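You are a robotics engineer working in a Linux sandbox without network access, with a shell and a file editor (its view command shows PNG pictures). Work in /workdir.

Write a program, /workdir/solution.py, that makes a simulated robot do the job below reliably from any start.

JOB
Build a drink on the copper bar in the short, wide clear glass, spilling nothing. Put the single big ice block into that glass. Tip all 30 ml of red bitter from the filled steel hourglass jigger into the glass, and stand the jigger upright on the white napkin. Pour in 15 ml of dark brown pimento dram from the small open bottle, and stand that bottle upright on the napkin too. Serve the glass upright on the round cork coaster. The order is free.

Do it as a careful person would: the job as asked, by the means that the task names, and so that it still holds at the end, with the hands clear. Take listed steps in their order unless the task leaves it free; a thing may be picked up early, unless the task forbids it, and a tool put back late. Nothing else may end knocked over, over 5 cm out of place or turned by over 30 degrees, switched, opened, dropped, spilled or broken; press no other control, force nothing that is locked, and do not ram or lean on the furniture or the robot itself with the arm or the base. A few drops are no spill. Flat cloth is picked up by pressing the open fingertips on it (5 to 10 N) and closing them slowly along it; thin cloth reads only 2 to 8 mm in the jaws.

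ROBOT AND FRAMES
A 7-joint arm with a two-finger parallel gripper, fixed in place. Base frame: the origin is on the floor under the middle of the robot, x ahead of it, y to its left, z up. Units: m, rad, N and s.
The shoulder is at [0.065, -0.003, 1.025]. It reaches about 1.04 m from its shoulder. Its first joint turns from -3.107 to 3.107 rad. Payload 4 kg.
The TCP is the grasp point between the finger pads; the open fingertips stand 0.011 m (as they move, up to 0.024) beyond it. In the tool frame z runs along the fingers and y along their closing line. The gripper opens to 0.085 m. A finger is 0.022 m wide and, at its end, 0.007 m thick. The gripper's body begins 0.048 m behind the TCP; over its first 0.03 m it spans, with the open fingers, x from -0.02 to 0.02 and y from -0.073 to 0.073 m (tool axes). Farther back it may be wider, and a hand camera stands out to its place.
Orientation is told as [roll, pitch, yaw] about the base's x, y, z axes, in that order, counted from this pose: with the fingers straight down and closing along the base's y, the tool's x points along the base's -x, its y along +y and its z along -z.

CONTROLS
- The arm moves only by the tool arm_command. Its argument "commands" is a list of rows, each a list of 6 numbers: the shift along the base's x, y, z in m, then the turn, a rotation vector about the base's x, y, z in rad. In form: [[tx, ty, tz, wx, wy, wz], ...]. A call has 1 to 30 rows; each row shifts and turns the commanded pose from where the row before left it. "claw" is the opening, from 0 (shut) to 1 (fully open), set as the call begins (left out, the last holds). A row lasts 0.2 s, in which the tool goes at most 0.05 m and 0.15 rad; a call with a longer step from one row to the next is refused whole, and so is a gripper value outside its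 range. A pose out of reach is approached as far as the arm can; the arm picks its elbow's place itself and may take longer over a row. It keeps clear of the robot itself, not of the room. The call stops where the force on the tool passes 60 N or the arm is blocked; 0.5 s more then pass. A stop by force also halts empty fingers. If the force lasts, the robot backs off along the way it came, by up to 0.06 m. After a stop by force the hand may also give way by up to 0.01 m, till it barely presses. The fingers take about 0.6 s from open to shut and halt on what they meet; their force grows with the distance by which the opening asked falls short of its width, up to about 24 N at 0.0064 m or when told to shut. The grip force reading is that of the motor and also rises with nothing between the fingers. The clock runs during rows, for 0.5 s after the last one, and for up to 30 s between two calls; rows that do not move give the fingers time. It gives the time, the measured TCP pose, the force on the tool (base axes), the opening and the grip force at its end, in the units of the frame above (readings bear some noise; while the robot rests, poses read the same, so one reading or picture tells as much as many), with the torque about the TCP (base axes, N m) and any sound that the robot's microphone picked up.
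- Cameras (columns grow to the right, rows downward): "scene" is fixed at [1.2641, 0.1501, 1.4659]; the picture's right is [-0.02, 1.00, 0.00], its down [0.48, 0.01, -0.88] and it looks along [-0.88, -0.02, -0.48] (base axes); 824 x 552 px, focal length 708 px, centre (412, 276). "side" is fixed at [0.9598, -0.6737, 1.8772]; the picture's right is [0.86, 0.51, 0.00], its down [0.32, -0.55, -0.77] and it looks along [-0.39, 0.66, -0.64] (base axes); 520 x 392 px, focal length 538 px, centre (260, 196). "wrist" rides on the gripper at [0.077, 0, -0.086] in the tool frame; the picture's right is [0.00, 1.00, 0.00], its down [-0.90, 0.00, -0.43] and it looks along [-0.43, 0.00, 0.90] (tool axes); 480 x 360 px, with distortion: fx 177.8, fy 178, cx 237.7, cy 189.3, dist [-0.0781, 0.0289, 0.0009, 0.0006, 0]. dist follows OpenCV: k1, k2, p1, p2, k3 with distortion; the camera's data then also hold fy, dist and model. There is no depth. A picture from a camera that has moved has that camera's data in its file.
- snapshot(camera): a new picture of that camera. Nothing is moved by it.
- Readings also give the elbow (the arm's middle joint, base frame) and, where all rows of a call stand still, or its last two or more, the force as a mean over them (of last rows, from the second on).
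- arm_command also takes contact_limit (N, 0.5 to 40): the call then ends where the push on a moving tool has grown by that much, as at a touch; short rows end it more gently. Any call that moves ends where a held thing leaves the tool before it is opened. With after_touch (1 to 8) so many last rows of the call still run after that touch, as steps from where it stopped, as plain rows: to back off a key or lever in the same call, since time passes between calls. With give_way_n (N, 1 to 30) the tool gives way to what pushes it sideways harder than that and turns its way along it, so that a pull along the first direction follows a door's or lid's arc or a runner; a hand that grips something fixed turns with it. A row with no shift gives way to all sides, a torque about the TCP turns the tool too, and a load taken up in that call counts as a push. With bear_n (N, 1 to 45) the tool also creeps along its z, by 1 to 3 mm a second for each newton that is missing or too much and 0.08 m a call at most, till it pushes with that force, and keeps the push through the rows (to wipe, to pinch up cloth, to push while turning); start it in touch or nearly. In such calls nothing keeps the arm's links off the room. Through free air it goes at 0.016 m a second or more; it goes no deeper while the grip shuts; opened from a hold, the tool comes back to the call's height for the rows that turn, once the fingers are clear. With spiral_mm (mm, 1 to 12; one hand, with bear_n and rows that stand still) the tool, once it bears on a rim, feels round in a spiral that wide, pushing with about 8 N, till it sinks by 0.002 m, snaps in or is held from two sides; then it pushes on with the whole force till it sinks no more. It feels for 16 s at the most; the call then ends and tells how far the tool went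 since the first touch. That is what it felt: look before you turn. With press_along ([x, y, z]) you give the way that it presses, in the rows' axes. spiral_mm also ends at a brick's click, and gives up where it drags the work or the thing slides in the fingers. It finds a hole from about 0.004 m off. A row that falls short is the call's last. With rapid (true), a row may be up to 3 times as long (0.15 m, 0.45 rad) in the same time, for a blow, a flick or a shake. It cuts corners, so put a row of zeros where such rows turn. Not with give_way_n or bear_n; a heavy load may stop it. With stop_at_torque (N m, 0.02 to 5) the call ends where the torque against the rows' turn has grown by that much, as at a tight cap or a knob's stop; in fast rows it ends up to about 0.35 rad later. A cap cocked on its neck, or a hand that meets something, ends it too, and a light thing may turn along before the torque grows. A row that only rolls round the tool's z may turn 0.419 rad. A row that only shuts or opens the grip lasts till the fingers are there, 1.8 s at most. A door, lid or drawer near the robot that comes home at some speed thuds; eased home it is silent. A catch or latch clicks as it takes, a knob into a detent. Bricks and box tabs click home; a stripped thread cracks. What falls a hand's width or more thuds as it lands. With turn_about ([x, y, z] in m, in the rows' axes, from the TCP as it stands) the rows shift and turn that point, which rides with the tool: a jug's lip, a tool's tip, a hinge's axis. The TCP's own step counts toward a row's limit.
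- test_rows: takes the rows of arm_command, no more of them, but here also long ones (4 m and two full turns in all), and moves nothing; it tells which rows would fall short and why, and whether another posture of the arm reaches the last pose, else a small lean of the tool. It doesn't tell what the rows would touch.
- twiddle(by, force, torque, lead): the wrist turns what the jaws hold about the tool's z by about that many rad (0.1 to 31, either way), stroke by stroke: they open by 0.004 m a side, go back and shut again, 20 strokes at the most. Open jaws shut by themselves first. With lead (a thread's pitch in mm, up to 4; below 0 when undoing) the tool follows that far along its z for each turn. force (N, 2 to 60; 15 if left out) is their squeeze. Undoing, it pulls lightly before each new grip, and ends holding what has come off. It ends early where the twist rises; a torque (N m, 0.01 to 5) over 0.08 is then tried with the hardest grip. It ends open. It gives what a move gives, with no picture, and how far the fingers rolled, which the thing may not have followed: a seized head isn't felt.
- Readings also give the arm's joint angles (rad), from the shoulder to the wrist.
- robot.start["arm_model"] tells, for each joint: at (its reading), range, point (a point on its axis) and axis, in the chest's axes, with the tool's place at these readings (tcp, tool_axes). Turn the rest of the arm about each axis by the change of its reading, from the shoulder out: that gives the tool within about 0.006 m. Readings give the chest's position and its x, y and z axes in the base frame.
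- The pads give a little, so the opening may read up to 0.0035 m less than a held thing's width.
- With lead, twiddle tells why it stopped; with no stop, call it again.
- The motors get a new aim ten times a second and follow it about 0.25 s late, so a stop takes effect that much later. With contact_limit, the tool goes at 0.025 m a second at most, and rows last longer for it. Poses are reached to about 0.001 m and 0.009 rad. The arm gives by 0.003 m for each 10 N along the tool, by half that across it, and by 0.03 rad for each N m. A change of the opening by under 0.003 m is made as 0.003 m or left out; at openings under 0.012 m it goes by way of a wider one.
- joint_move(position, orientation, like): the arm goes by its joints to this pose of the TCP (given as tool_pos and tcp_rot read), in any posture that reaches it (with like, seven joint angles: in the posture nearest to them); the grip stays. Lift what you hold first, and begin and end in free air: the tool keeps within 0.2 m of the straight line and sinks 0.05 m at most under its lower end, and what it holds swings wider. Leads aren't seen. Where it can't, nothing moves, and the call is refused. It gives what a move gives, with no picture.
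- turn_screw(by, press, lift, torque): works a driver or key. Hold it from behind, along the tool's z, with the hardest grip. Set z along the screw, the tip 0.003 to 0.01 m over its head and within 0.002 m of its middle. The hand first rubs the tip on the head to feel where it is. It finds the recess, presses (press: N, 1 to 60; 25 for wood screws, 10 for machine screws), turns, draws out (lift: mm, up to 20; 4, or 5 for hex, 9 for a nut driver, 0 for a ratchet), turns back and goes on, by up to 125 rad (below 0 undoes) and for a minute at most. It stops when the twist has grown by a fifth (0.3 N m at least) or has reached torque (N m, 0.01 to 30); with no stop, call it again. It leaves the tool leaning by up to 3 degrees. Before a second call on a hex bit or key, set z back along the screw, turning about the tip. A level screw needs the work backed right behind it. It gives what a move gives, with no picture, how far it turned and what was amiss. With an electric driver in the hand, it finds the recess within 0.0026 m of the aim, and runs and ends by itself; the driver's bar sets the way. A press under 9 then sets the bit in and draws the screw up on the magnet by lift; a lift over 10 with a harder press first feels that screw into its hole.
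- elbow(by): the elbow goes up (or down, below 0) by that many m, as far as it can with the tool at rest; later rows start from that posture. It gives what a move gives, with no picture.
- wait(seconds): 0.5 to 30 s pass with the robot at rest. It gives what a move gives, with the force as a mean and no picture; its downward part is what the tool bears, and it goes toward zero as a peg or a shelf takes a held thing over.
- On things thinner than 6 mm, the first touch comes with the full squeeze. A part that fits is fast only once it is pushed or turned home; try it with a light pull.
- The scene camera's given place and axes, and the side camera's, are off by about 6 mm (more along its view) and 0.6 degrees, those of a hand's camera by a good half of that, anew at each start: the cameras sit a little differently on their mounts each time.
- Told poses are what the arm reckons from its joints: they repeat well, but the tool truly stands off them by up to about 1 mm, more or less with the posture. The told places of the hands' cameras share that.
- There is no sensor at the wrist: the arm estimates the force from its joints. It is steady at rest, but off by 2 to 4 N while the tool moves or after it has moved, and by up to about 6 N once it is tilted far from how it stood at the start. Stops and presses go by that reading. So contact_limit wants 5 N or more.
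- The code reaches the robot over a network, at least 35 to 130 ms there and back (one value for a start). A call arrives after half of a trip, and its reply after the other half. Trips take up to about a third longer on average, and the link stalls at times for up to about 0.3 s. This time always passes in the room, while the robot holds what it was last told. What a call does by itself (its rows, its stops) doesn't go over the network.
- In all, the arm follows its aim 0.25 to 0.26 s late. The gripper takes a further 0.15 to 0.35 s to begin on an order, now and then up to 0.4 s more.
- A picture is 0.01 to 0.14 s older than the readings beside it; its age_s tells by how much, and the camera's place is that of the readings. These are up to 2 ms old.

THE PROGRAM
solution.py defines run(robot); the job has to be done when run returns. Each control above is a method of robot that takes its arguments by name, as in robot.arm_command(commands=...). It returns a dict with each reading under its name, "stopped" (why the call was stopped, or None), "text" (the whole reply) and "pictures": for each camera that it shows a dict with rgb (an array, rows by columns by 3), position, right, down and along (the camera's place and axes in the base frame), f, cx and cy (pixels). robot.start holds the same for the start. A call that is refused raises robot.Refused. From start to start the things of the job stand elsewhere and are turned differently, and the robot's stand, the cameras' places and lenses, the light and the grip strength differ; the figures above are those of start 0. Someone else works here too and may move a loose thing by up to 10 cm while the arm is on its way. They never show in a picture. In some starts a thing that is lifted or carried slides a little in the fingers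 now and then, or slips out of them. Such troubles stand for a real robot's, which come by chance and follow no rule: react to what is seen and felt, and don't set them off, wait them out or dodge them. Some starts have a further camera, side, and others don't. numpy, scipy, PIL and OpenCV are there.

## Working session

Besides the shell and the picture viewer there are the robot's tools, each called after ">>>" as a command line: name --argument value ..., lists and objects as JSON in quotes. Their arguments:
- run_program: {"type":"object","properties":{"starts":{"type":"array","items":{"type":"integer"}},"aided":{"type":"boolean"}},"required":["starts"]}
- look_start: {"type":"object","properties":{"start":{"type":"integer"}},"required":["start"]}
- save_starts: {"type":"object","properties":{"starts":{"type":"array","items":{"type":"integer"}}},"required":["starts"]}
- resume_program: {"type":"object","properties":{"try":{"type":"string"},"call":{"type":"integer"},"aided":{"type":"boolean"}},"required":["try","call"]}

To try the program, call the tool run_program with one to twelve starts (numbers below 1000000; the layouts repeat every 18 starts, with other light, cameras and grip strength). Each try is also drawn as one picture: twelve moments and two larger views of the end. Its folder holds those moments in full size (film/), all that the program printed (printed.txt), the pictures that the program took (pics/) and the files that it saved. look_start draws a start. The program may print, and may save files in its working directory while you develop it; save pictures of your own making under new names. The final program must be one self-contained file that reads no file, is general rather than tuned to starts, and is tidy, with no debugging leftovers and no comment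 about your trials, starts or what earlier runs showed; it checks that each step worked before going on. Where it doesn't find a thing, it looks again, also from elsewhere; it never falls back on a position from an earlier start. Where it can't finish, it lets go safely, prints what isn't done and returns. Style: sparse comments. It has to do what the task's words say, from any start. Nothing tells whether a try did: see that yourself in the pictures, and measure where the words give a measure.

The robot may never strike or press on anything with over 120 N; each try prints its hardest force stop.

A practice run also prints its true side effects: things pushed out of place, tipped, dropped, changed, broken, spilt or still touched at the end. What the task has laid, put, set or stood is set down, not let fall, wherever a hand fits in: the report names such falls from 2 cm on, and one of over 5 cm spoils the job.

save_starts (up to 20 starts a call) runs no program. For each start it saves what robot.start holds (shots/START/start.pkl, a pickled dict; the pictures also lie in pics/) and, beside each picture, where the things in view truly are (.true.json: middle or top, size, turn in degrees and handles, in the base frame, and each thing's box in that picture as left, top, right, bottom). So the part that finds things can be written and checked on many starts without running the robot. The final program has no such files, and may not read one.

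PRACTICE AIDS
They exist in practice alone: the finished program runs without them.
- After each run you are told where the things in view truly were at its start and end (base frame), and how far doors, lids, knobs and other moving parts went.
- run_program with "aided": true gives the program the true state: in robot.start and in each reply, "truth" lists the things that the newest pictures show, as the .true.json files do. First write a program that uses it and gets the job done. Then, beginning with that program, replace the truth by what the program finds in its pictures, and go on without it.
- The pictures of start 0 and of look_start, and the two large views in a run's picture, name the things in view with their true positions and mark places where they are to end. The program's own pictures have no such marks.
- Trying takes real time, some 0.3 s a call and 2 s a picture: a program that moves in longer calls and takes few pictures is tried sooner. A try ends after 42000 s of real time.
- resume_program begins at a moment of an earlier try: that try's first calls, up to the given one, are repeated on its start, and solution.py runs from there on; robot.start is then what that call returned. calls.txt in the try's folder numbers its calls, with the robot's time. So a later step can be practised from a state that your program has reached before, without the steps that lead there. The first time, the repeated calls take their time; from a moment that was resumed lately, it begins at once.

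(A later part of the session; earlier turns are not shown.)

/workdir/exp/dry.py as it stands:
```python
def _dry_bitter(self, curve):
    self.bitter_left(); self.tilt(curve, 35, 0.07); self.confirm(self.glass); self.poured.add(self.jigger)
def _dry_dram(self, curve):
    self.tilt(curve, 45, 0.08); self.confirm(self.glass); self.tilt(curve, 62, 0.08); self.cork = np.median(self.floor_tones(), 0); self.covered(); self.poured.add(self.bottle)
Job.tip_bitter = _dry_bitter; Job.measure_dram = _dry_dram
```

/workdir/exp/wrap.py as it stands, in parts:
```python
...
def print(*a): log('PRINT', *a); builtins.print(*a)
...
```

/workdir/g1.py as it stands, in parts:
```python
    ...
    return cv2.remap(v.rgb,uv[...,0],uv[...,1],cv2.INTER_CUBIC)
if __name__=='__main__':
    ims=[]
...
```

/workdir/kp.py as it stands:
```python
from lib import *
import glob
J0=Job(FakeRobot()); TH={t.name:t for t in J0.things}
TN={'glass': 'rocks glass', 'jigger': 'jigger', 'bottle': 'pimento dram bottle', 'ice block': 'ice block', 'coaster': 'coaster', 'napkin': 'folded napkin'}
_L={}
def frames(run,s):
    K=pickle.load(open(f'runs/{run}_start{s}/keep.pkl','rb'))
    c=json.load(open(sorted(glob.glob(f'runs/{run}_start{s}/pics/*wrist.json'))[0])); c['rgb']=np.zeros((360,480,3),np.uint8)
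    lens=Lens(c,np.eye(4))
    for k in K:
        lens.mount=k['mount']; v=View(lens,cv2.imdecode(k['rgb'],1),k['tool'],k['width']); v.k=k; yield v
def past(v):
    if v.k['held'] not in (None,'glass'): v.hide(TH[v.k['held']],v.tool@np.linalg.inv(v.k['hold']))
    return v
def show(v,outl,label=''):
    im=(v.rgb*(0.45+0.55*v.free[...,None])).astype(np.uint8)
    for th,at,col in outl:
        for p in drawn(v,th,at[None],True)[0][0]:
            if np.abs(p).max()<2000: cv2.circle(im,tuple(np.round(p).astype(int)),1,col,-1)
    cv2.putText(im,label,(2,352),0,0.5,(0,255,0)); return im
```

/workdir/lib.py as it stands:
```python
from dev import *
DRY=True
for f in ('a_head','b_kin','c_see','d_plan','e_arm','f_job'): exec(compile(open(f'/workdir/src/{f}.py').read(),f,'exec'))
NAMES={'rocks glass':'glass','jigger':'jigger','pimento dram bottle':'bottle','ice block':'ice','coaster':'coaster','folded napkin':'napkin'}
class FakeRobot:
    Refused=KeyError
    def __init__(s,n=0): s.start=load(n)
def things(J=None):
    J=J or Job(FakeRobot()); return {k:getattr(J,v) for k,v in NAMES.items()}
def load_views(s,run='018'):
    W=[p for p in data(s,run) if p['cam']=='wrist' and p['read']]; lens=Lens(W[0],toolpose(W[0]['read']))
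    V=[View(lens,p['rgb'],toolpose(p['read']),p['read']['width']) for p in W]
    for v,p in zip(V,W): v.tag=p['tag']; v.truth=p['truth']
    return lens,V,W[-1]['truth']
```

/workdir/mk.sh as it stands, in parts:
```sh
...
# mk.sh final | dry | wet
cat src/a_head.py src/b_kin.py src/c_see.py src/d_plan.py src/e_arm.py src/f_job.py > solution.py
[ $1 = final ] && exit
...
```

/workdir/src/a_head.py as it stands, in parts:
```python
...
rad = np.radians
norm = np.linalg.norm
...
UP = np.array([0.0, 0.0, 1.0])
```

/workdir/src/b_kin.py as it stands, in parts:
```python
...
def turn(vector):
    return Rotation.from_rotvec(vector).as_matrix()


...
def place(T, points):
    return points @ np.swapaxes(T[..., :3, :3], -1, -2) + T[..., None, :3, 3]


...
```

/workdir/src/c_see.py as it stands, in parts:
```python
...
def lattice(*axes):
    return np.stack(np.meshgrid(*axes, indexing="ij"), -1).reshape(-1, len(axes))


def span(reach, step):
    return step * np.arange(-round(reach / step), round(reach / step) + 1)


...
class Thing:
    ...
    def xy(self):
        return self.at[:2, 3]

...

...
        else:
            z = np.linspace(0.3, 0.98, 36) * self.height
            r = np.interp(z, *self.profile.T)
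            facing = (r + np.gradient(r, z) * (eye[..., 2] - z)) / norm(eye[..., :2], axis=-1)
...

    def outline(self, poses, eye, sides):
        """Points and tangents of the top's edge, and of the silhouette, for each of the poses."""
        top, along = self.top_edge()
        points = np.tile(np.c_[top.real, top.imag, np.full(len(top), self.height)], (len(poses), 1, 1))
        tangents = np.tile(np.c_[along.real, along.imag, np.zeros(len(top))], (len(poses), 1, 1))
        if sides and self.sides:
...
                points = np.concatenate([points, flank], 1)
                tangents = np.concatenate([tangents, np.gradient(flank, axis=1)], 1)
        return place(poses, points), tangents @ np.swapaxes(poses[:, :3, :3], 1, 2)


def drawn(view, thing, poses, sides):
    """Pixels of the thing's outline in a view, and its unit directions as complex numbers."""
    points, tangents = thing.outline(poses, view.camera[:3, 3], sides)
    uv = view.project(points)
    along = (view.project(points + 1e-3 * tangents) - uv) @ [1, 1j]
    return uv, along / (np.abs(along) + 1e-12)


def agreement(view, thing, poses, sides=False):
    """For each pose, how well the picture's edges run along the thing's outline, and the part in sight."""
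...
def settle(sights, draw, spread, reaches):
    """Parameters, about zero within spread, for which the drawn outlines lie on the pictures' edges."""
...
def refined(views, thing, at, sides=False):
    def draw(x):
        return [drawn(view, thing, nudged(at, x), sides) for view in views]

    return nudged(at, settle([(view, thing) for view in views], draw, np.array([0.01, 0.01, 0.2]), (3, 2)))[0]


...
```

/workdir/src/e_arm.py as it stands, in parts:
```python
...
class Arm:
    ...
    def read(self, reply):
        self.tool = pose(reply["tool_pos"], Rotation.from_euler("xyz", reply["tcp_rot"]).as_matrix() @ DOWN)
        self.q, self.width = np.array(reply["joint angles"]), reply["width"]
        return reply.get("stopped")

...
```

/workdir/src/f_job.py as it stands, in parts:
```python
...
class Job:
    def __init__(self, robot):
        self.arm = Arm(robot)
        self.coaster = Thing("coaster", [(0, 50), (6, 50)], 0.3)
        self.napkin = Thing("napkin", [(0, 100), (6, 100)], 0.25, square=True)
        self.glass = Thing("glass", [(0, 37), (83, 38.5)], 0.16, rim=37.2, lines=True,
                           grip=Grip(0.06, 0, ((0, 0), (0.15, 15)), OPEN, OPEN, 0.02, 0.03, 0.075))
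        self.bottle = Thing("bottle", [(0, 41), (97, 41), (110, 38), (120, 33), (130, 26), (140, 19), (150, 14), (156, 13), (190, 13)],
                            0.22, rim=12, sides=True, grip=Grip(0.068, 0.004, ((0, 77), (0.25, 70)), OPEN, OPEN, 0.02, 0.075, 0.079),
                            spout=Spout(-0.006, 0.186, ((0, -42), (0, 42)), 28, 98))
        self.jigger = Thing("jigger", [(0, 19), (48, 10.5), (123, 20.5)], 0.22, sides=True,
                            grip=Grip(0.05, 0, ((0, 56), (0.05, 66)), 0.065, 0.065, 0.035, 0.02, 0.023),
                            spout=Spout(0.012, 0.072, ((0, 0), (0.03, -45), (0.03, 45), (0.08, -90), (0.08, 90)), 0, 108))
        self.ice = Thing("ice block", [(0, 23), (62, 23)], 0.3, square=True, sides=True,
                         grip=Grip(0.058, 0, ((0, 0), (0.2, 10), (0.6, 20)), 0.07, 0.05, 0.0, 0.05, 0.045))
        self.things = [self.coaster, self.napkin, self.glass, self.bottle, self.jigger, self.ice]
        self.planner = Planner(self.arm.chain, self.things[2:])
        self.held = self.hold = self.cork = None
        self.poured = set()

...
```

View /workdir/v/a.png

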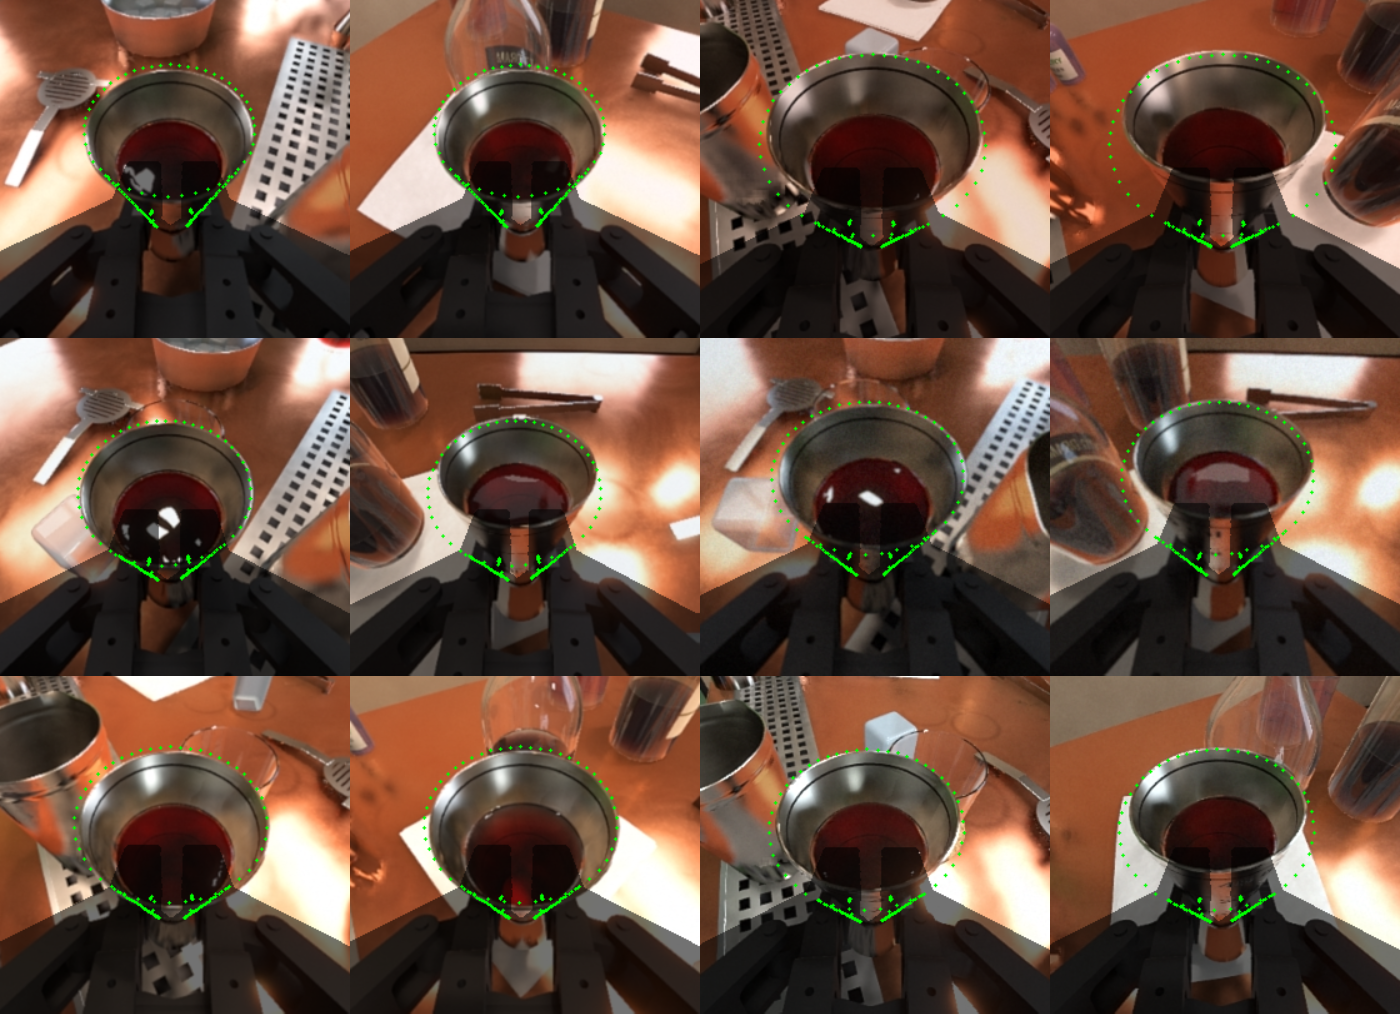

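```bash
cd /workdir && python - <<'E'
s=open('src/c_see.py').read()
a=s.index('        if sides and self.sides:'); b=s.index('        return place(poses, points), tangents')
s=s[:a]+'''        if sides and self.sides:
            for flank in self.flanks(place(np.linalg.inv(poses), eye[None])):
                points = np.concatenate([points, flank], 1)
                tangents = np.concatenate([tangents, np.gradient(flank, axis=1)], 1)
'''+s[b:]
a=s.index('    def outline(self')
s=s[:a]+'''    def flanks(self, eye):
        """Lines of the silhouette below the top, for eyes in its own frame."""
        towards = np.arctan2(eye[..., 1], eye[..., 0])
        if self.square:
            face, along = (self.rim - 0.0007) * 1j ** np.round(towards / (np.pi / 2)), np.linspace(-0.7, 0.7, 16)
            lines = [(face * (1 + side), self.height * (1 + along) / 2) for side in (1j, -1j)] + [(face * (1 + 1j * along), 0.0007)]
        else:
            z = np.linspace(0.3, 0.98, 36) * self.height
            r = np.interp(z, *self.profile.T)
            facing = (r + np.gradient(r, z) * (eye[..., 2] - z)) / norm(eye[..., :2], axis=-1)
            lines = [(r * np.exp(1j * towards + side * np.arccos(np.clip(facing, -0.95, 0.95))), z) for side in (1j, -1j)]
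        return [np.stack(np.broadcast_arrays(xy.real, xy.imag, z), -1) for xy, z in lines]

'''+s[a:]
open('src/c_see.py','w').write(s)
s=open('src/f_job.py').read()
s=s.replace('''0.3, square=True,
                         grip''','''0.3, square=True, sides=True,
                         grip''')
open('src/f_job.py','w').write(s)
E
cat > g7.py <<'E'
from kp import *
def slid(hold,x):
    x=np.atleast_2d(x); at=np.linalg.inv(hold); out=np.tile(at,(len(x),1,1))
    out[:,:3,3]+=x[:,:3]@at[:3,:3].T
    R=np.tile(np.eye(4),(len(x),1,1)); R[:,:3,:3]=turn(x[:,3:]*[0,1,0])
    return R@out
RUNS=[('019',0),('019',2)]+[('021',s) for s in (1,3,4,5,6,7,8,9,11,12,13)]
if __name__=='__main__':
  name='ice block'; th=TH[name]
  X=lattice([0],[0],np.arange(-0.014,0.007,0.002),rad(span(9,1.5)))
  for run,s in RUNS:
    o=[]
    for v in frames(run,s):
        k=v.k; t=k['truth'].get(TN[name])
        if k['tag']=='confirm ice block' and t['centre'][2]<.98 and len(o)<3:
            R=turn(np.arctan2(v.tool[1,0],v.tool[0,0])*UP); loc=lambda d:((np.r_[d[:2],0]@R)[:2]*1e3).round(1)
            o.append('%.2f %.2f %s %s'%(agreement(v,th,k['at'][name][None],False)[0][0],agreement(v,th,k['at'][name][None],True)[0][0],*[loc(refined([v],th,k['at'][name],sd)[:3,3]-t['centre']) for sd in (False,True)]))
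        if k['held']!=name or t['n']!=k['n']: continue
        P=v.tool@slid(k['hold'],X); sc,seen=agreement(v,th,P,True); i=(sc-0.002*norm(X/[1,1,.002,rad(1.5)],axis=1)).argmax()
        x=X[i]+settle([(v,th)],lambda x:[drawn(v,th,v.tool@slid(k['hold'],X[i]+x),True)],np.array([.002,.001,.004,.05]),(4,2))
        at=v.tool@slid(k['hold'],x)[0]; a0=v.tool@np.linalg.inv(k['hold'])
        d0=place(np.linalg.inv(a0),np.array([t['centre']]))[0]-[0,0,th.height/2]; d=place(np.linalg.inv(at),np.array([t['centre']]))[0]-[0,0,th.height/2]
        o.append('H %.2f x%s t%.1f(%d) d0%s d%s'%(sc[i],(x[:3]*1e3).round(1),np.degrees(x[3]),t['tilt'],(d0*1e3).round(1),(d*1e3).round(1)))
    print(s,' | '.join(o[:3])); print('    ',o[-1])
E
python g7.py
```

```text
0 0.73 0.49 [-0.1 -0.7] [-0.8 -0.6] | 0.91 0.79 [-0.5 -0.5] [-1.4 -1.1] | 0.80 0.82 [ 0.1 -0.2] [-1.1  0. ]
     H 0.58 x[0.2 0.2 3.5] t-2.2(0) d0[-0.4  1.2  0.5] d[ 0.4  1.  -3. ]
2 0.71 0.59 [ 1.3 -1. ] [ 0.4 -1.4] | 0.82 0.76 [ 1.1 -1. ] [ 0.4 -1.3] | 0.78 0.74 [ 2.2 -1.1] [ 0.3 -0.9]
     H 0.61 x[-1.1  0.1 -8.7] t-3.2(1) d0[-1.2  0.3 -4.6] d[1.6 0.1 4.1]
1 0.91 0.86 [0.1 0.3] [-1.4  0.5] | 0.87 0.88 [ 0.2 -0.1] [ 0.1 -0.1] | 0.68 0.78 [ 0.7 -0.7] [ 0.3 -0.1]
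     H 0.53 x[1.  0.7 4. ] t-4.0(0) d0[-0.9  0.4  0.3] d[ 0.  -0.3 -3.7]
3 0.50 0.61 [-0.1 -0.7] [-0.1  0.1] | 0.46 0.53 [0. 0.] [-0.2  0.3] | 0.53 0.54 [ 0.3 -0.1] [0.2 0.9]
     H 0.49 x[-1.9 -0.  -2.1] t-2.3(0) d0[ 0.7 -0.8  0.2] d[ 3.6 -0.8  2.3]
4 0.82 0.44 [-0.2  1.7] [0.2 1.5] | 0.87 0.85 [1.3 1.8] [1.1 1.8] | 0.78 0.80 [1.3 1.6] [0.7 1.9]
     H 0.62 x[-0.   0.5  1.1] t-2.4(0) d0[-1.2 -1.2  0.8] d[-0.1 -1.6 -0.3]
5 0.53 0.64 [ 0.1 -0.1] [0.1 0.4] | 0.52 0.61 [ 0.2 -1. ] [-0.1  0. ] | 0.53 0.60 [1.1 0.1] [-1.1  0.4]
     H 0.46 x[-1.7 -0.4 -2.7] t-4.1(0) d0[-0.5  0.5  0.3] d[3.1 1.  3. ]
6 0.79 0.73 [-0.1 -0.4] [-0.4 -0.6] | 0.86 0.80 [-0.4 -0.2] [-0.7 -0.1] | 0.85 0.78 [-0.3  0.3] [-0.7  0.1]
     H 0.59 x[ 0.4 -0.2  2.8] t-2.6(0) d0[ 0.6 -0.7  0.7] d[ 1.4 -0.5 -2. ]
7 0.66 0.52 [-0.7 -3.2] [-1.5 -3.4] | 0.74 0.48 [ 0.9 -1.6] [-0.6 -1.7] | 0.80 0.81 [-0.3 -0.8] [-1.   0.1]
     H 0.59 x[ 1.3 -0.  -2.2] t9.9(3) d0[ 1.   0.1 -5.4] d[-5.9  0.2 -2.9]
8 0.90 0.77 [-0.7 -1.1] [-2.4 -1.4] | 0.74 0.80 [-1.1 -0.6] [-1.  -0.3] | 0.81 0.82 [0.4 0. ] [-2.3 -0.8]
     H 0.68 x[-2.3 -0.4 -0.3] t-2.1(0) d0[-0.4 -0.1  0.6] d[2.8 0.3 0.9]
9 0.22 0.42 [ 0.1 -0.4] [-0.1  0.5] | 0.21 0.40 [ 0.  -2.8] [-0.1  1.6] | 0.33 0.50 [-0.3 -0.5] [-0.3 -0.3]
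     0.33 0.50 [-0.3 -0.5] [-0.3 -0.3]
11 Traceback (most recent call last):
  File "/workdir/g7.py", line 24, in <module>
    print(s,' | '.join(o[:3])); print('    ',o[-1])
                                             ~^^^^
IndexError: list index out of range
```

```bash
cd /workdir; ls; wc -l src/*.py exp/wrap.py exp/dry.py; cat mk.sh; cat src/a_head.py src/b_kin.py
```

```text
__pycache__
cal.pkl
clutter.pkl
dev.py
exp
floor.pkl
g1.py
g2.py
g3.py
g4.py
g5.py
g6.py
g7.py
k1.py
k2.py
kp.py
lib.py
mk.sh
mounts.pkl
o.txt
p1.py
p2.py
p3.py
p4.py
p5.py
p6.py
p6v.py
pics
rims.pkl
rings.pkl
runs
shots
solution.py
src
start0
t1.py
t10.py
t11.py
t12.py
t13.py
t2.py
t3.py
t4.py
t5.py
t6.py
t7.py
t8.py
t9.py
tools.py
v
   16 src/a_head.py
  121 src/b_kin.py
  338 src/c_see.py
  307 src/d_plan.py
   68 src/e_arm.py
  421 src/f_job.py
   87 exp/wrap.py
    5 exp/dry.py
 1363 total
#!/bin/bash
# mk.sh final | dry | wet
cat src/a_head.py src/b_kin.py src/c_see.py src/d_plan.py src/e_arm.py src/f_job.py > solution.py
[ $1 = final ] && exit
cat exp/wrap.py >> solution.py
[ $1 = dry ] && cat exp/dry.py >> solution.py
[ -n "$2" ] && cat exp/$2.py >> solution.py
python -m py_compile solution.py
"""Builds the drink: glass onto the coaster, pimento dram, red bitter, ice."""
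import functools
import operator
from collections import Counter, namedtuple

import cv2
import numpy as np
from scipy import fft, ndimage
from scipy.spatial.transform import Rotation

rad = np.radians
norm = np.linalg.norm
first = operator.itemgetter(0)
UP = np.array([0.0, 0.0, 1.0])


# ---------------------------------------------------------------- poses and kinematics

def turn(vector):
    return Rotation.from_rotvec(vector).as_matrix()


def pose(position, axes=np.eye(3)):
    T = np.eye(4)
    T[:3, :3], T[:3, 3] = axes, position
    return T


def heading(az):
    return np.array([np.cos(az), np.sin(az), 0.0])


def aim(az, pitch):
    """Tool axes with the fingers pitched up from straight down towards az, the camera on top."""
    return turn(az * UP) @ turn([0, -pitch, 0]) @ np.diag([1.0, -1.0, -1.0])


def shifted(T, shift):
    return pose(T[:3, 3] + shift, T[:3, :3])


def place(T, points):
    return points @ np.swapaxes(T[..., :3, :3], -1, -2) + T[..., None, :3, 3]


def difference(A, B):
    """Shift and rotation vector that lead from poses A to poses B."""
    R = B[..., :3, :3] @ np.swapaxes(A[..., :3, :3], -1, -2)
    spin = Rotation.from_matrix(R.reshape(-1, 3, 3)).as_rotvec().reshape(R.shape[:-1])
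    return np.concatenate([B[..., :3, 3] - A[..., :3, 3], spin], -1)


def resample(keys, step, swing, ease=0, parts=1):
    """Poses along the polyline of key poses, at most step and swing apart, eased in and out."""
    keys = np.asarray(keys)
    d = difference(keys[:-1], keys[1:])
    cost = np.maximum(np.maximum(norm(d[:, :3], axis=1) / step, norm(d[:, 3:], axis=1) / swing), 1e-6)
    marks = np.r_[0, np.cumsum(cost)]
    n = int(marks[-1] + ease) + parts
    k = np.arange(n) + 0.5
    speed = np.minimum(1, np.minimum(k, n - k) / max(ease, 1e-6))
    at = np.cumsum(speed) / speed.sum() * marks[-1]
    i = np.clip(np.searchsorted(marks, at) - 1, 0, len(d) - 1)
    part = d[i] * ((at - marks[i]) / cost[i])[:, None]
    out = keys[i].copy()
    out[:, :3, 3] += part[:, :3]
    out[:, :3, :3] = turn(part[:, 3:]) @ out[:, :3, :3]
    return out


class Chain:
    """The arm's kinematics, for many postures at once."""

    def __init__(self, start):
        model, chest = start["arm_model"], np.array(start["chest position"])
        self.zero, self.limits = np.array(model["at"]), np.array(model["range"])
        self.points = np.array(model["point"]) + chest
        self.axes = np.array(model["axis"]) / norm(model["axis"], axis=1)[:, None]
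        self.tool = pose(model["tcp"] + chest, Rotation.from_matrix(np.array(model["tool_axes"]).T).as_matrix())
        self.wrist = place(np.linalg.inv(self.tool), self.points[5:6])[0]
        self.skew = np.cross(np.eye(3), self.axes[:, None, :])

    def forward(self, q):
        """Tool poses, and a point and the axis of each joint."""
        n = len(q)
        R, t = np.broadcast_to(np.eye(3), (n, 3, 3)), np.zeros((n, 3))
        points, axes = np.empty((n, 7, 3)), np.empty((n, 7, 3))
        for i, K in enumerate(self.skew):
            points[:, i], axes[:, i] = R @ self.points[i] + t, R @ self.axes[i]
            a = (q[:, i] - self.zero[i])[:, None, None]
            R = R @ (np.eye(3) + np.sin(a) * K + (1 - np.cos(a)) * (K @ K))
            t = points[:, i] - R @ self.points[i]
        T = np.zeros((n, 4, 4))
        T[:, :3, :3], T[:, :3, 3], T[:, 3, 3] = R, t, 1
        return T @ self.tool, points, axes

    def approach(self, q, goals, steps):
        """Least joint motion towards the goals, as the arm itself chooses it; also what is left over."""
        for _ in range(steps):
            T, points, axes = self.forward(q)
            miss = difference(T, goals)
            J = np.concatenate([np.cross(axes, T[:, None, :3, 3] - points), axes], -1)
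            dq = (J @ np.linalg.solve(np.swapaxes(J, 1, 2) @ J + 1e-5 * np.eye(6), miss[..., None]))[..., 0]
            q = q + dq / np.maximum(1, np.abs(dq).max(1, keepdims=True) / 0.5)
        return q, np.abs(miss).max(1)

    def slack(self, q):
        return np.minimum(q - self.limits[:, 0], self.limits[:, 1] - q).min(-1)

    def follow(self, q, paths):
        """Joint paths along tool paths, and how well each keeps off limits and singularities (rad)."""
        n = max(len(p) for p in paths)
        goals = np.array([np.concatenate([p, np.repeat(p[-1:], n - len(p), 0)]) for p in paths])
        Q, good = [], np.full(len(q), np.inf)
        for k in range(n):
            new, miss = self.approach(q, goals[:, k], 3)
            jump = np.abs(new - q).max(1)
            good = np.minimum(good, np.where(miss < 2e-3, np.minimum(self.slack(new), 0.55 - jump), -1))
            q = new
            Q.append(q)
        return np.stack(Q, 1), good

    def postures(self, goals):
        """Elbow-up postures for each goal pose, as (index of the goal, joint angles)."""
        seeds = np.array([[j1, 0.3, j3, 1.6, 0, j6, 0] for j6 in (1.0, -1.0)
                          for j1, j3 in ((0, 0), (0.5, 0.6), (-0.5, -0.6), (0.8, 0), (-0.8, 0))])
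        index = np.repeat(np.arange(len(goals)), len(seeds))
        goals = np.asarray(goals)[index]
        q = np.tile(seeds, (len(index) // len(seeds), 1))
        wrist = place(goals, self.wrist[None])[:, 0]
        q[:, 0] += np.arctan2(wrist[:, 1], np.maximum(wrist[:, 0] - self.points[0, 0], 0.1))
        q, miss = self.approach(q, goals, 25)
        q = (q + np.pi) % (2 * np.pi) - np.pi
        ok = (miss < 1e-3) & (self.slack(q) > 0.04) & (self.forward(q)[1][:, 3, 2] > self.points[1, 2] + 0.2)
        return index[ok], q[ok]
```

```bash
cd /workdir; cat src/c_see.py
```

```text
# ---------------------------------------------------------------- pictures

BAR = 0.945
GLASS_FLOOR = 0.012
CELL = 0.0025


def sample(image, uv):
    flat = np.clip(uv, -99, 9999).astype(np.float32).reshape(-1, uv.shape[-2], 2)
    parts = [cv2.remap(image, flat[i:i + 30000], None, cv2.INTER_LINEAR) for i in range(0, len(flat), 30000)]
    return np.concatenate(parts).reshape(uv.shape[:-1] + image.shape[2:])


def lattice(*axes):
    return np.stack(np.meshgrid(*axes, indexing="ij"), -1).reshape(-1, len(axes))


def span(reach, step):
    return step * np.arange(-round(reach / step), round(reach / step) + 1)


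def mounted(change):
    return pose(change[:3], turn(change[3:6]))


class Lens:
    """The wrist camera: its optics and its place on the tool."""

    def __init__(self, picture, tool):
        self.K = np.array([[picture["f"], 0, picture["cx"] - 0.5],
                           [0, picture.get("fy", picture["f"]), picture["cy"] - 0.5], [0, 0, 1]])
        self.dist = np.array(picture.get("dist", np.zeros(5)), float)
        axes = np.array([picture["right"], picture["down"], picture["along"]]).T
        self.mount = np.linalg.inv(tool) @ pose(picture["position"], Rotation.from_matrix(axes).as_matrix())
        rows, columns = picture["rgb"].shape[:2]
        pixels = lattice(np.arange(rows), np.arange(columns))[:, None, ::-1].astype(np.float32)
        flat = cv2.undistortPointsIter(pixels, self.K, self.dist, None, None, (3, 30, 1e-6))
        self.rays = np.dstack([flat.reshape(rows, columns, 2), np.ones((rows, columns))])

    def pixels(self, points):
        x, y = np.moveaxis(points[..., :2] / np.maximum(points[..., 2:], 1e-3), -1, 0)
        k1, k2, p1, p2, k3 = self.dist
        r = x * x + y * y
        gain = 1 + r * (k1 + r * (k2 + r * k3))
        bent = [x * gain + 2 * p1 * x * y + p2 * (r + 2 * x * x), y * gain + p1 * (r + 2 * y * y) + 2 * p2 * x * y]
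        return np.stack(bent, -1) * np.diag(self.K)[:2] + self.K[:2, 2]

    @functools.lru_cache(8)
    def past_hand(self, opening):
        """Mask of the pixels that the gripper leaves free."""
        rays, eye = self.rays @ self.mount[:3, :3].T, self.mount[:3, 3]
        free = np.ones(rays.shape[:2], bool)
        for x in np.linspace(-0.014, 0.016, 7):
            hit = eye + rays * (x - eye[0]) / np.minimum(rays[..., :1], -1e-6)
            out, z = np.abs(hit[..., 1]) - opening / 2, hit[..., 2]
            finger = (out > np.minimum(0, z + 0.022) - 0.004) & (out < 0.014 - np.minimum(0, z + 0.012))
            free &= ~(finger & (z < 0.016 + 0.15 * (0.085 - opening)) | (z < -0.045))
        free[:3] = False
        return ndimage.binary_erosion(free, iterations=2)


class View:
    """A wrist picture, with the direction of its edges and of its thin dark lines as doubled angles."""

    def __init__(self, lens, rgb, tool, opening):
        self.lens, self.rgb, self.tool = lens, rgb, tool
        self.free = lens.past_hand(round(opening, 3)).astype(np.float32)
        self.fields = {}

    @property
    def camera(self):
        return self.tool @ self.lens.mount

    def project(self, points):
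        camera = self.camera
        return self.lens.pixels((points - camera[:3, 3]) @ camera[:3, :3])

    def hide(self, thing, at):
        """Leaves out the pixels that a thing covers."""
        around = np.exp(2j * np.pi * np.arange(24) / 24)
        rings = [self.project(place(at, np.c_[around.real * (r + 0.003), around.imag * (r + 0.003), np.full(24, z)]))
                 for z, r in thing.girth]
        for pair in zip(rings, rings[1:]):
            cv2.fillConvexPoly(self.free, cv2.convexHull(np.clip(np.concatenate(pair), -2000, 2000).astype(np.int32)), 0)
        self.fields = {}

    def tone(self):
        return np.log(self.rgb + np.float32(20))

    def field(self, lines):
        if (lines, False) not in self.fields:
            if lines:
                grey = self.tone().mean(-1)
                xx, yy, xy = (ndimage.gaussian_filter(grey, 1.1, order) for order in ((0, 2), (2, 0), (1, 1)))
                across = xx - yy + 2j * xy
                depth = np.clip(xx + yy, 0, np.abs(across))
                across *= depth ** 2 / (depth ** 2 + 0.012 ** 2) / (np.abs(across) + 1e-9)
            else:
                slope = (cv2.Sobel(self.tone(), -1, 1, 0) + 1j * cv2.Sobel(self.tone(), -1, 0, 1)) / 8
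                power = ndimage.gaussian_filter((np.abs(slope) ** 2).mean(-1), 0.7)
                across = ndimage.gaussian_filter((slope ** 2).mean(-1), 0.7) / (power + 0.035 ** 2)
            self.fields[lines, False] = np.dstack([-across.real, -across.imag, np.ones_like(self.free)]) * self.free[..., None]
        return self.fields[lines, False]

    def level_field(self, lines):
        """The field in the directions of a level plane, weighted in favour of steep sight."""
        if (lines, True) not in self.fields:
            field, rays = self.field(lines), self.lens.rays @ self.camera[:3, :3].T
            del self.fields[lines, False]
            ground = (rays[..., 0] + 1j * rays[..., 1]) / np.maximum(-rays[..., 2], 1e-3)
            along = np.sqrt(field[..., 0] + 1j * field[..., 1])
            level = np.gradient(ground, axis=1) * along.real + np.gradient(ground, axis=0) * along.imag
            weight = field[..., 2] * (np.abs(ground) < 2) / (1 + np.abs(ground) ** 2)
            level = (level * np.abs(along) / (np.abs(level) + 1e-12)) ** 2 * weight
            self.fields[lines, True] = np.dstack([level.real, level.imag, weight]).astype(np.float32)
        return self.fields[lines, True]

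    def on_plane(self, image, corner, shape, z):
        camera = self.camera
        x, y, z = np.r_[corner, z] - camera[:3, 3]
        to_camera = camera[:3, :3].T @ [[0, CELL, x], [CELL, 0, y], [0, 0, min(z, -0.01)]]
        maps = cv2.initUndistortRectifyMap(self.lens.K, self.lens.dist, np.linalg.inv(to_camera), np.eye(3),
                                           shape[::-1], cv2.CV_32FC1)
        return cv2.remap(image, *maps, cv2.INTER_LINEAR)

    def colour(self, points):
        """Median colour at those of the points that are in sight, or None."""
        uv = self.project(points)
        seen = sample(self.free, uv) > 0.99
        return np.median(sample(self.rgb, uv)[seen], 0) if seen.mean() > 0.5 else None


class Thing:
    """A thing of the job: radius over height (half the side, if square) and the pose of its foot."""

    def __init__(self, name, profile, least, rim=None, square=False, lines=False, sides=False, grip=None, spout=None):
        self.name, self.profile, self.least = name, np.array(profile) / 1000, least
        self.height, self.radius = self.profile[-1, 0], self.profile[:, 1].max()
        self.girth = self.profile * [1, 1.35 if square else 1]
        self.rim = rim / 1000 if rim else self.profile[-1, 1]
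        self.square, self.lines, self.sides, self.grip, self.spout = square, lines, sides, grip, spout
        self.at = None

    @property
    def xy(self):
        return self.at[:2, 3]

    def posts(self, at):
        """Upright cylinders that enclose it at a pose, as rows of x, y, radius and top."""
        z, r = self.girth.T
        return np.c_[np.tile(at[:2, 3], (len(z) - 1, 1)), np.maximum(r[1:], r[:-1]), z[1:] + at[2, 3]]

    def explains(self, rims):
        """Which of the level circles lie within it, or just above it."""
        inside = norm(rims[:, 1:3] - self.xy, axis=1) + rims[:, 3] < self.girth[:, 1].max() + 0.02
        return inside & (BAR + rims[:, 4] < self.at[2, 3] + self.height + 0.04)

    def holds(self):
        """Tool poses in its own frame by which it can be held, with their costs."""
        return [(cost, pose([-self.grip.back, 0, self.grip.height], aim(0, rad(pitch)))) for cost, pitch in self.grip.pitches]

    def yaws(self, at, count):
        """Turns about its axis after which it can be held in the same way, the hand not facing the robot."""
        count = 4 if self.square else count
        yaws = 2 * np.pi * np.arange(count) / count
        facing = np.cos(yaws + np.arctan2(at[1, 0], at[0, 0]) - outward(at[:2, 3]))
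        return yaws[facing > (-0.55 if self.grip.pitches[0][1] > 30 else -2)]

    def top_edge(self, count=48):
        """Points of the top's outline and their tangents, as complex numbers."""
        if not self.square:
            out = np.exp(2j * np.pi * np.arange(count) / count)
            return out * self.rim, out * 1j
        out = np.repeat([1, 1j, -1, -1j], count // 4)
        return out * self.rim * (1 + 1j * np.tile(np.linspace(-0.75, 0.75, count // 4), 4)), out * 1j

    def flanks(self, eye):
        """Lines of the silhouette below the top, for eyes in its own frame."""
        towards = np.arctan2(eye[..., 1], eye[..., 0])
        if self.square:
            face, along = (self.rim - 0.0007) * 1j ** np.round(towards / (np.pi / 2)), np.linspace(-0.7, 0.7, 16)
            lines = [(face * (1 + side), self.height * (1 + along) / 2) for side in (1j, -1j)] + [(face * (1 + 1j * along), 0.0007)]
        else:
            z = np.linspace(0.3, 0.98, 36) * self.height
            r = np.interp(z, *self.profile.T)
            facing = (r + np.gradient(r, z) * (eye[..., 2] - z)) / norm(eye[..., :2], axis=-1)
            lines = [(r * np.exp(1j * towards + side * np.arccos(np.clip(facing, -0.95, 0.95))), z) for side in (1j, -1j)]
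        return [np.stack(np.broadcast_arrays(xy.real, xy.imag, z), -1) for xy, z in lines]

    def outline(self, poses, eye, sides):
        """Points and tangents of the top's edge, and of the silhouette, for each of the poses."""
        top, along = self.top_edge()
        points = np.tile(np.c_[top.real, top.imag, np.full(len(top), self.height)], (len(poses), 1, 1))
        tangents = np.tile(np.c_[along.real, along.imag, np.zeros(len(top))], (len(poses), 1, 1))
        if sides and self.sides:
            for flank in self.flanks(place(np.linalg.inv(poses), eye[None])):
                points = np.concatenate([points, flank], 1)
                tangents = np.concatenate([tangents, np.gradient(flank, axis=1)], 1)
        return place(poses, points), tangents @ np.swapaxes(poses[:, :3, :3], 1, 2)


def drawn(view, thing, poses, sides):
    """Pixels of the thing's outline in a view, and its unit directions as complex numbers."""
    points, tangents = thing.outline(poses, view.camera[:3, 3], sides)
    uv = view.project(points)
    along = (view.project(points + 1e-3 * tangents) - uv) @ [1, 1j]
    return uv, along / (np.abs(along) + 1e-12)


def agreement(view, thing, poses, sides=False):
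    """For each pose, how well the picture's edges run along the thing's outline, and the part in sight."""
    uv, along = drawn(view, thing, poses, sides)
    found = sample(view.field(thing.lines), uv)
    seen = found[..., 2].mean(1)
    fit = ((found[..., 0] - 1j * found[..., 1]) * along ** 2).real.mean(1)
    return fit / np.maximum(seen, 0.4), seen


def edges_near(view, thing, uv, along, reach):
    """The strongest edge across each point of an outline, and whether there is one."""
    steps = span(reach + 1.5, 0.5)
    across = np.stack([-along.imag, along.real], -1)
    scan = uv[:, None] + steps[:, None] * across[:, None]
    tone = sample(view.tone(), scan)
    if thing.lines:
        strength = 3 * ndimage.gaussian_filter(tone.mean(-1), (0.8, 1.8), (0, 2), mode="nearest")
    else:
        strength = norm(ndimage.gaussian_filter(tone, (0.5, 1.2, 0), (0, 1, 0), mode="nearest"), axis=-1)
    k = np.argmax((strength * np.exp(-0.5 * (steps / reach) ** 2))[:, 2:-2], 1) + 2
    before, peak, after = (strength[np.arange(len(k)), k + i] for i in (-1, 0, 1))
    good = (peak >= np.maximum(np.maximum(before, after), 0.02)) & (sample(view.free, scan).min(1) > 0.99)
    offset = steps[k] + (before - after) / np.minimum(before + after - 2 * peak, -1e-9) / 4 * good
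    return uv + offset[:, None] * across, across * good[:, None]


def settle(sights, draw, spread, reaches):
    """Parameters, about zero within spread, for which the drawn outlines lie on the pictures' edges."""
    x = np.zeros(len(spread))
    for reach in reaches:
        found = [edges_near(view, thing, uv[0], along[0], reach) for (view, thing), (uv, along) in zip(sights, draw(x))]
        edge, across = (np.concatenate(part) for part in zip(*found))

        def miss(x):
            return ((np.concatenate([uv[0] for uv, _ in draw(x)]) - edge) * across).sum(1)

        base = miss(x)
        J = np.array([(miss(x + 0.01 * step) - base) / 0.01 for step in np.diag(spread)]).T
        step = np.zeros(len(x))
        for scale in np.linspace(reach, 0.6, 8):
            weight = 0.7 / (1 + ((base + J @ step) / scale) ** 2)
            step = -np.linalg.solve(J.T * weight @ J + np.eye(len(x)), J.T * weight @ base + x / spread)
        x = x + step * spread
    return x


def nudged(T, x):
    """T shifted on the level by x[:2] and turned about its own place by x[2]; x may be many."""
    x = np.atleast_2d(x)
    out = np.tile(T, (len(x), 1, 1))
    out[:, :2, 3] += x[:, :2]
    out[:, :3, :3] = turn(x[:, 2:3] * UP) @ T[:3, :3]
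    return out


def refined(views, thing, at, sides=False):
    def draw(x):
        return [drawn(view, thing, nudged(at, x), sides) for view in views]

    return nudged(at, settle([(view, thing) for view in views], draw, np.array([0.01, 0.01, 0.2]), (3, 2)))[0]


def calibrate(lens, views, things):
    """Corrects the camera's mount so that flat things lie at one place in all views."""
    mount = lens.mount
    sights = [(view, thing) for thing in things for view in views
              if agreement(view, thing, thing.at[None])[1][0] > 0.5 and norm(thing.xy - view.camera[:2, 3]) < 0.5]
    rims = [thing.rim for thing in things]

    def draw(x):
        lens.mount = mount @ mounted(x)
        own = dict(zip(things, x[6:].reshape(-1, 4)))
        for thing, rim in zip(things, rims):
            thing.rim = rim + own[thing][3]
        return [drawn(view, thing, nudged(thing.at, own[thing]), False) for view, thing in sights]

    x = settle(sights, draw, np.r_[[0.004] * 3, [0.005] * 3, [0.01, 0.01, 0.2, 0.001] * len(things)], (6, 4, 2, 2))
    draw(x)
    for thing, own in zip(things, x[6:].reshape(-1, 4)):
        thing.at = nudged(thing.at, own)[0]


class Patch:
    """A rectangle of the bar, in which level outlines are sought in many views at once."""

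    def __init__(self, low, high):
        self.corner = np.array(low)
        self.shape = tuple(fft.next_fast_len(int(n)) for n in (np.array(high) - low) / CELL)

    def spectrum(self, views, z, lines=False, doubt=1.5):
        total = sum(view.on_plane(view.level_field(lines), self.corner, self.shape, z) for view in views)
        return fft.fft2((total[..., 0] + 1j * total[..., 1]) / (total[..., 2] + doubt))

    def stencil(self, points, tangents):
        fx, fy = (-2j * np.pi * fft.fftfreq(n, CELL)[:, None] for n in self.shape)
        kernel = (np.exp(-fx * points.real) * np.conj(tangents) ** 2) @ np.exp(-fy * points.imag).T
        return (kernel / len(points)).astype(np.complex64)

    def peaks(self, score, least):
        """Local maxima over the patch and any axes before it, the best first."""
        index = np.argwhere((score == ndimage.maximum_filter(score, 9)) & (score > least))
        index = index[np.argsort(-score[tuple(index.T)])]
        return [(tuple(i), self.corner + CELL * i[-2:]) for i in index]

    def candidates(self, views, thing, foot, doubt=1.5):
        """Likely poses of a thing that stands at the height foot, with their scores, the best first."""
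        spectrum = self.spectrum(views, foot + thing.height, thing.lines, doubt)
        yaws = rad(np.arange(0, 90, 2 if thing.rim > 0.05 else 6)) if thing.square else [0]
        points, tangents = thing.top_edge(96)
        scores = np.array([fft.ifft2(spectrum * self.stencil(points * spin, tangents * spin)).real
                           for spin in np.exp(1j * np.array(yaws))])
        best, yaw = scores.max(0), scores.argmax(0)
        return [(best[i], pose(np.r_[xy, foot], turn(yaws[yaw[i]] * UP))) for i, xy in self.peaks(best, 0.08)[:8]]

    def rims(self, views):
        """Level circles above the bar, as rows of score, x, y, radius and height."""
        heights, radii = np.arange(0.03, 0.35, 0.006), np.r_[0.012:0.052:0.002, 0.052:0.096:0.003]
        out = np.exp(2j * np.pi * np.arange(96) / 96)
        stencils = [self.stencil(out * r, out * 1j) * np.float32(min(1, r / 0.03) ** 0.3) for r in radii]
        best, size = [], []
        for h in heights:
            spectrum = self.spectrum(views, BAR + h, doubt=2.5)
            scores = np.array([fft.ifft2(spectrum * s).real for s in stencils[:len(radii) if h < 0.11 else 20]])
            best.append(scores.max(0))
            size.append(scores.argmax(0).astype(np.uint8))
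        best, size = np.array(best), np.array(size)
        return np.array([[best[i], *xy, radii[size[i]], heights[i[0]]] for i, xy in self.peaks(best, 0.1)])
```

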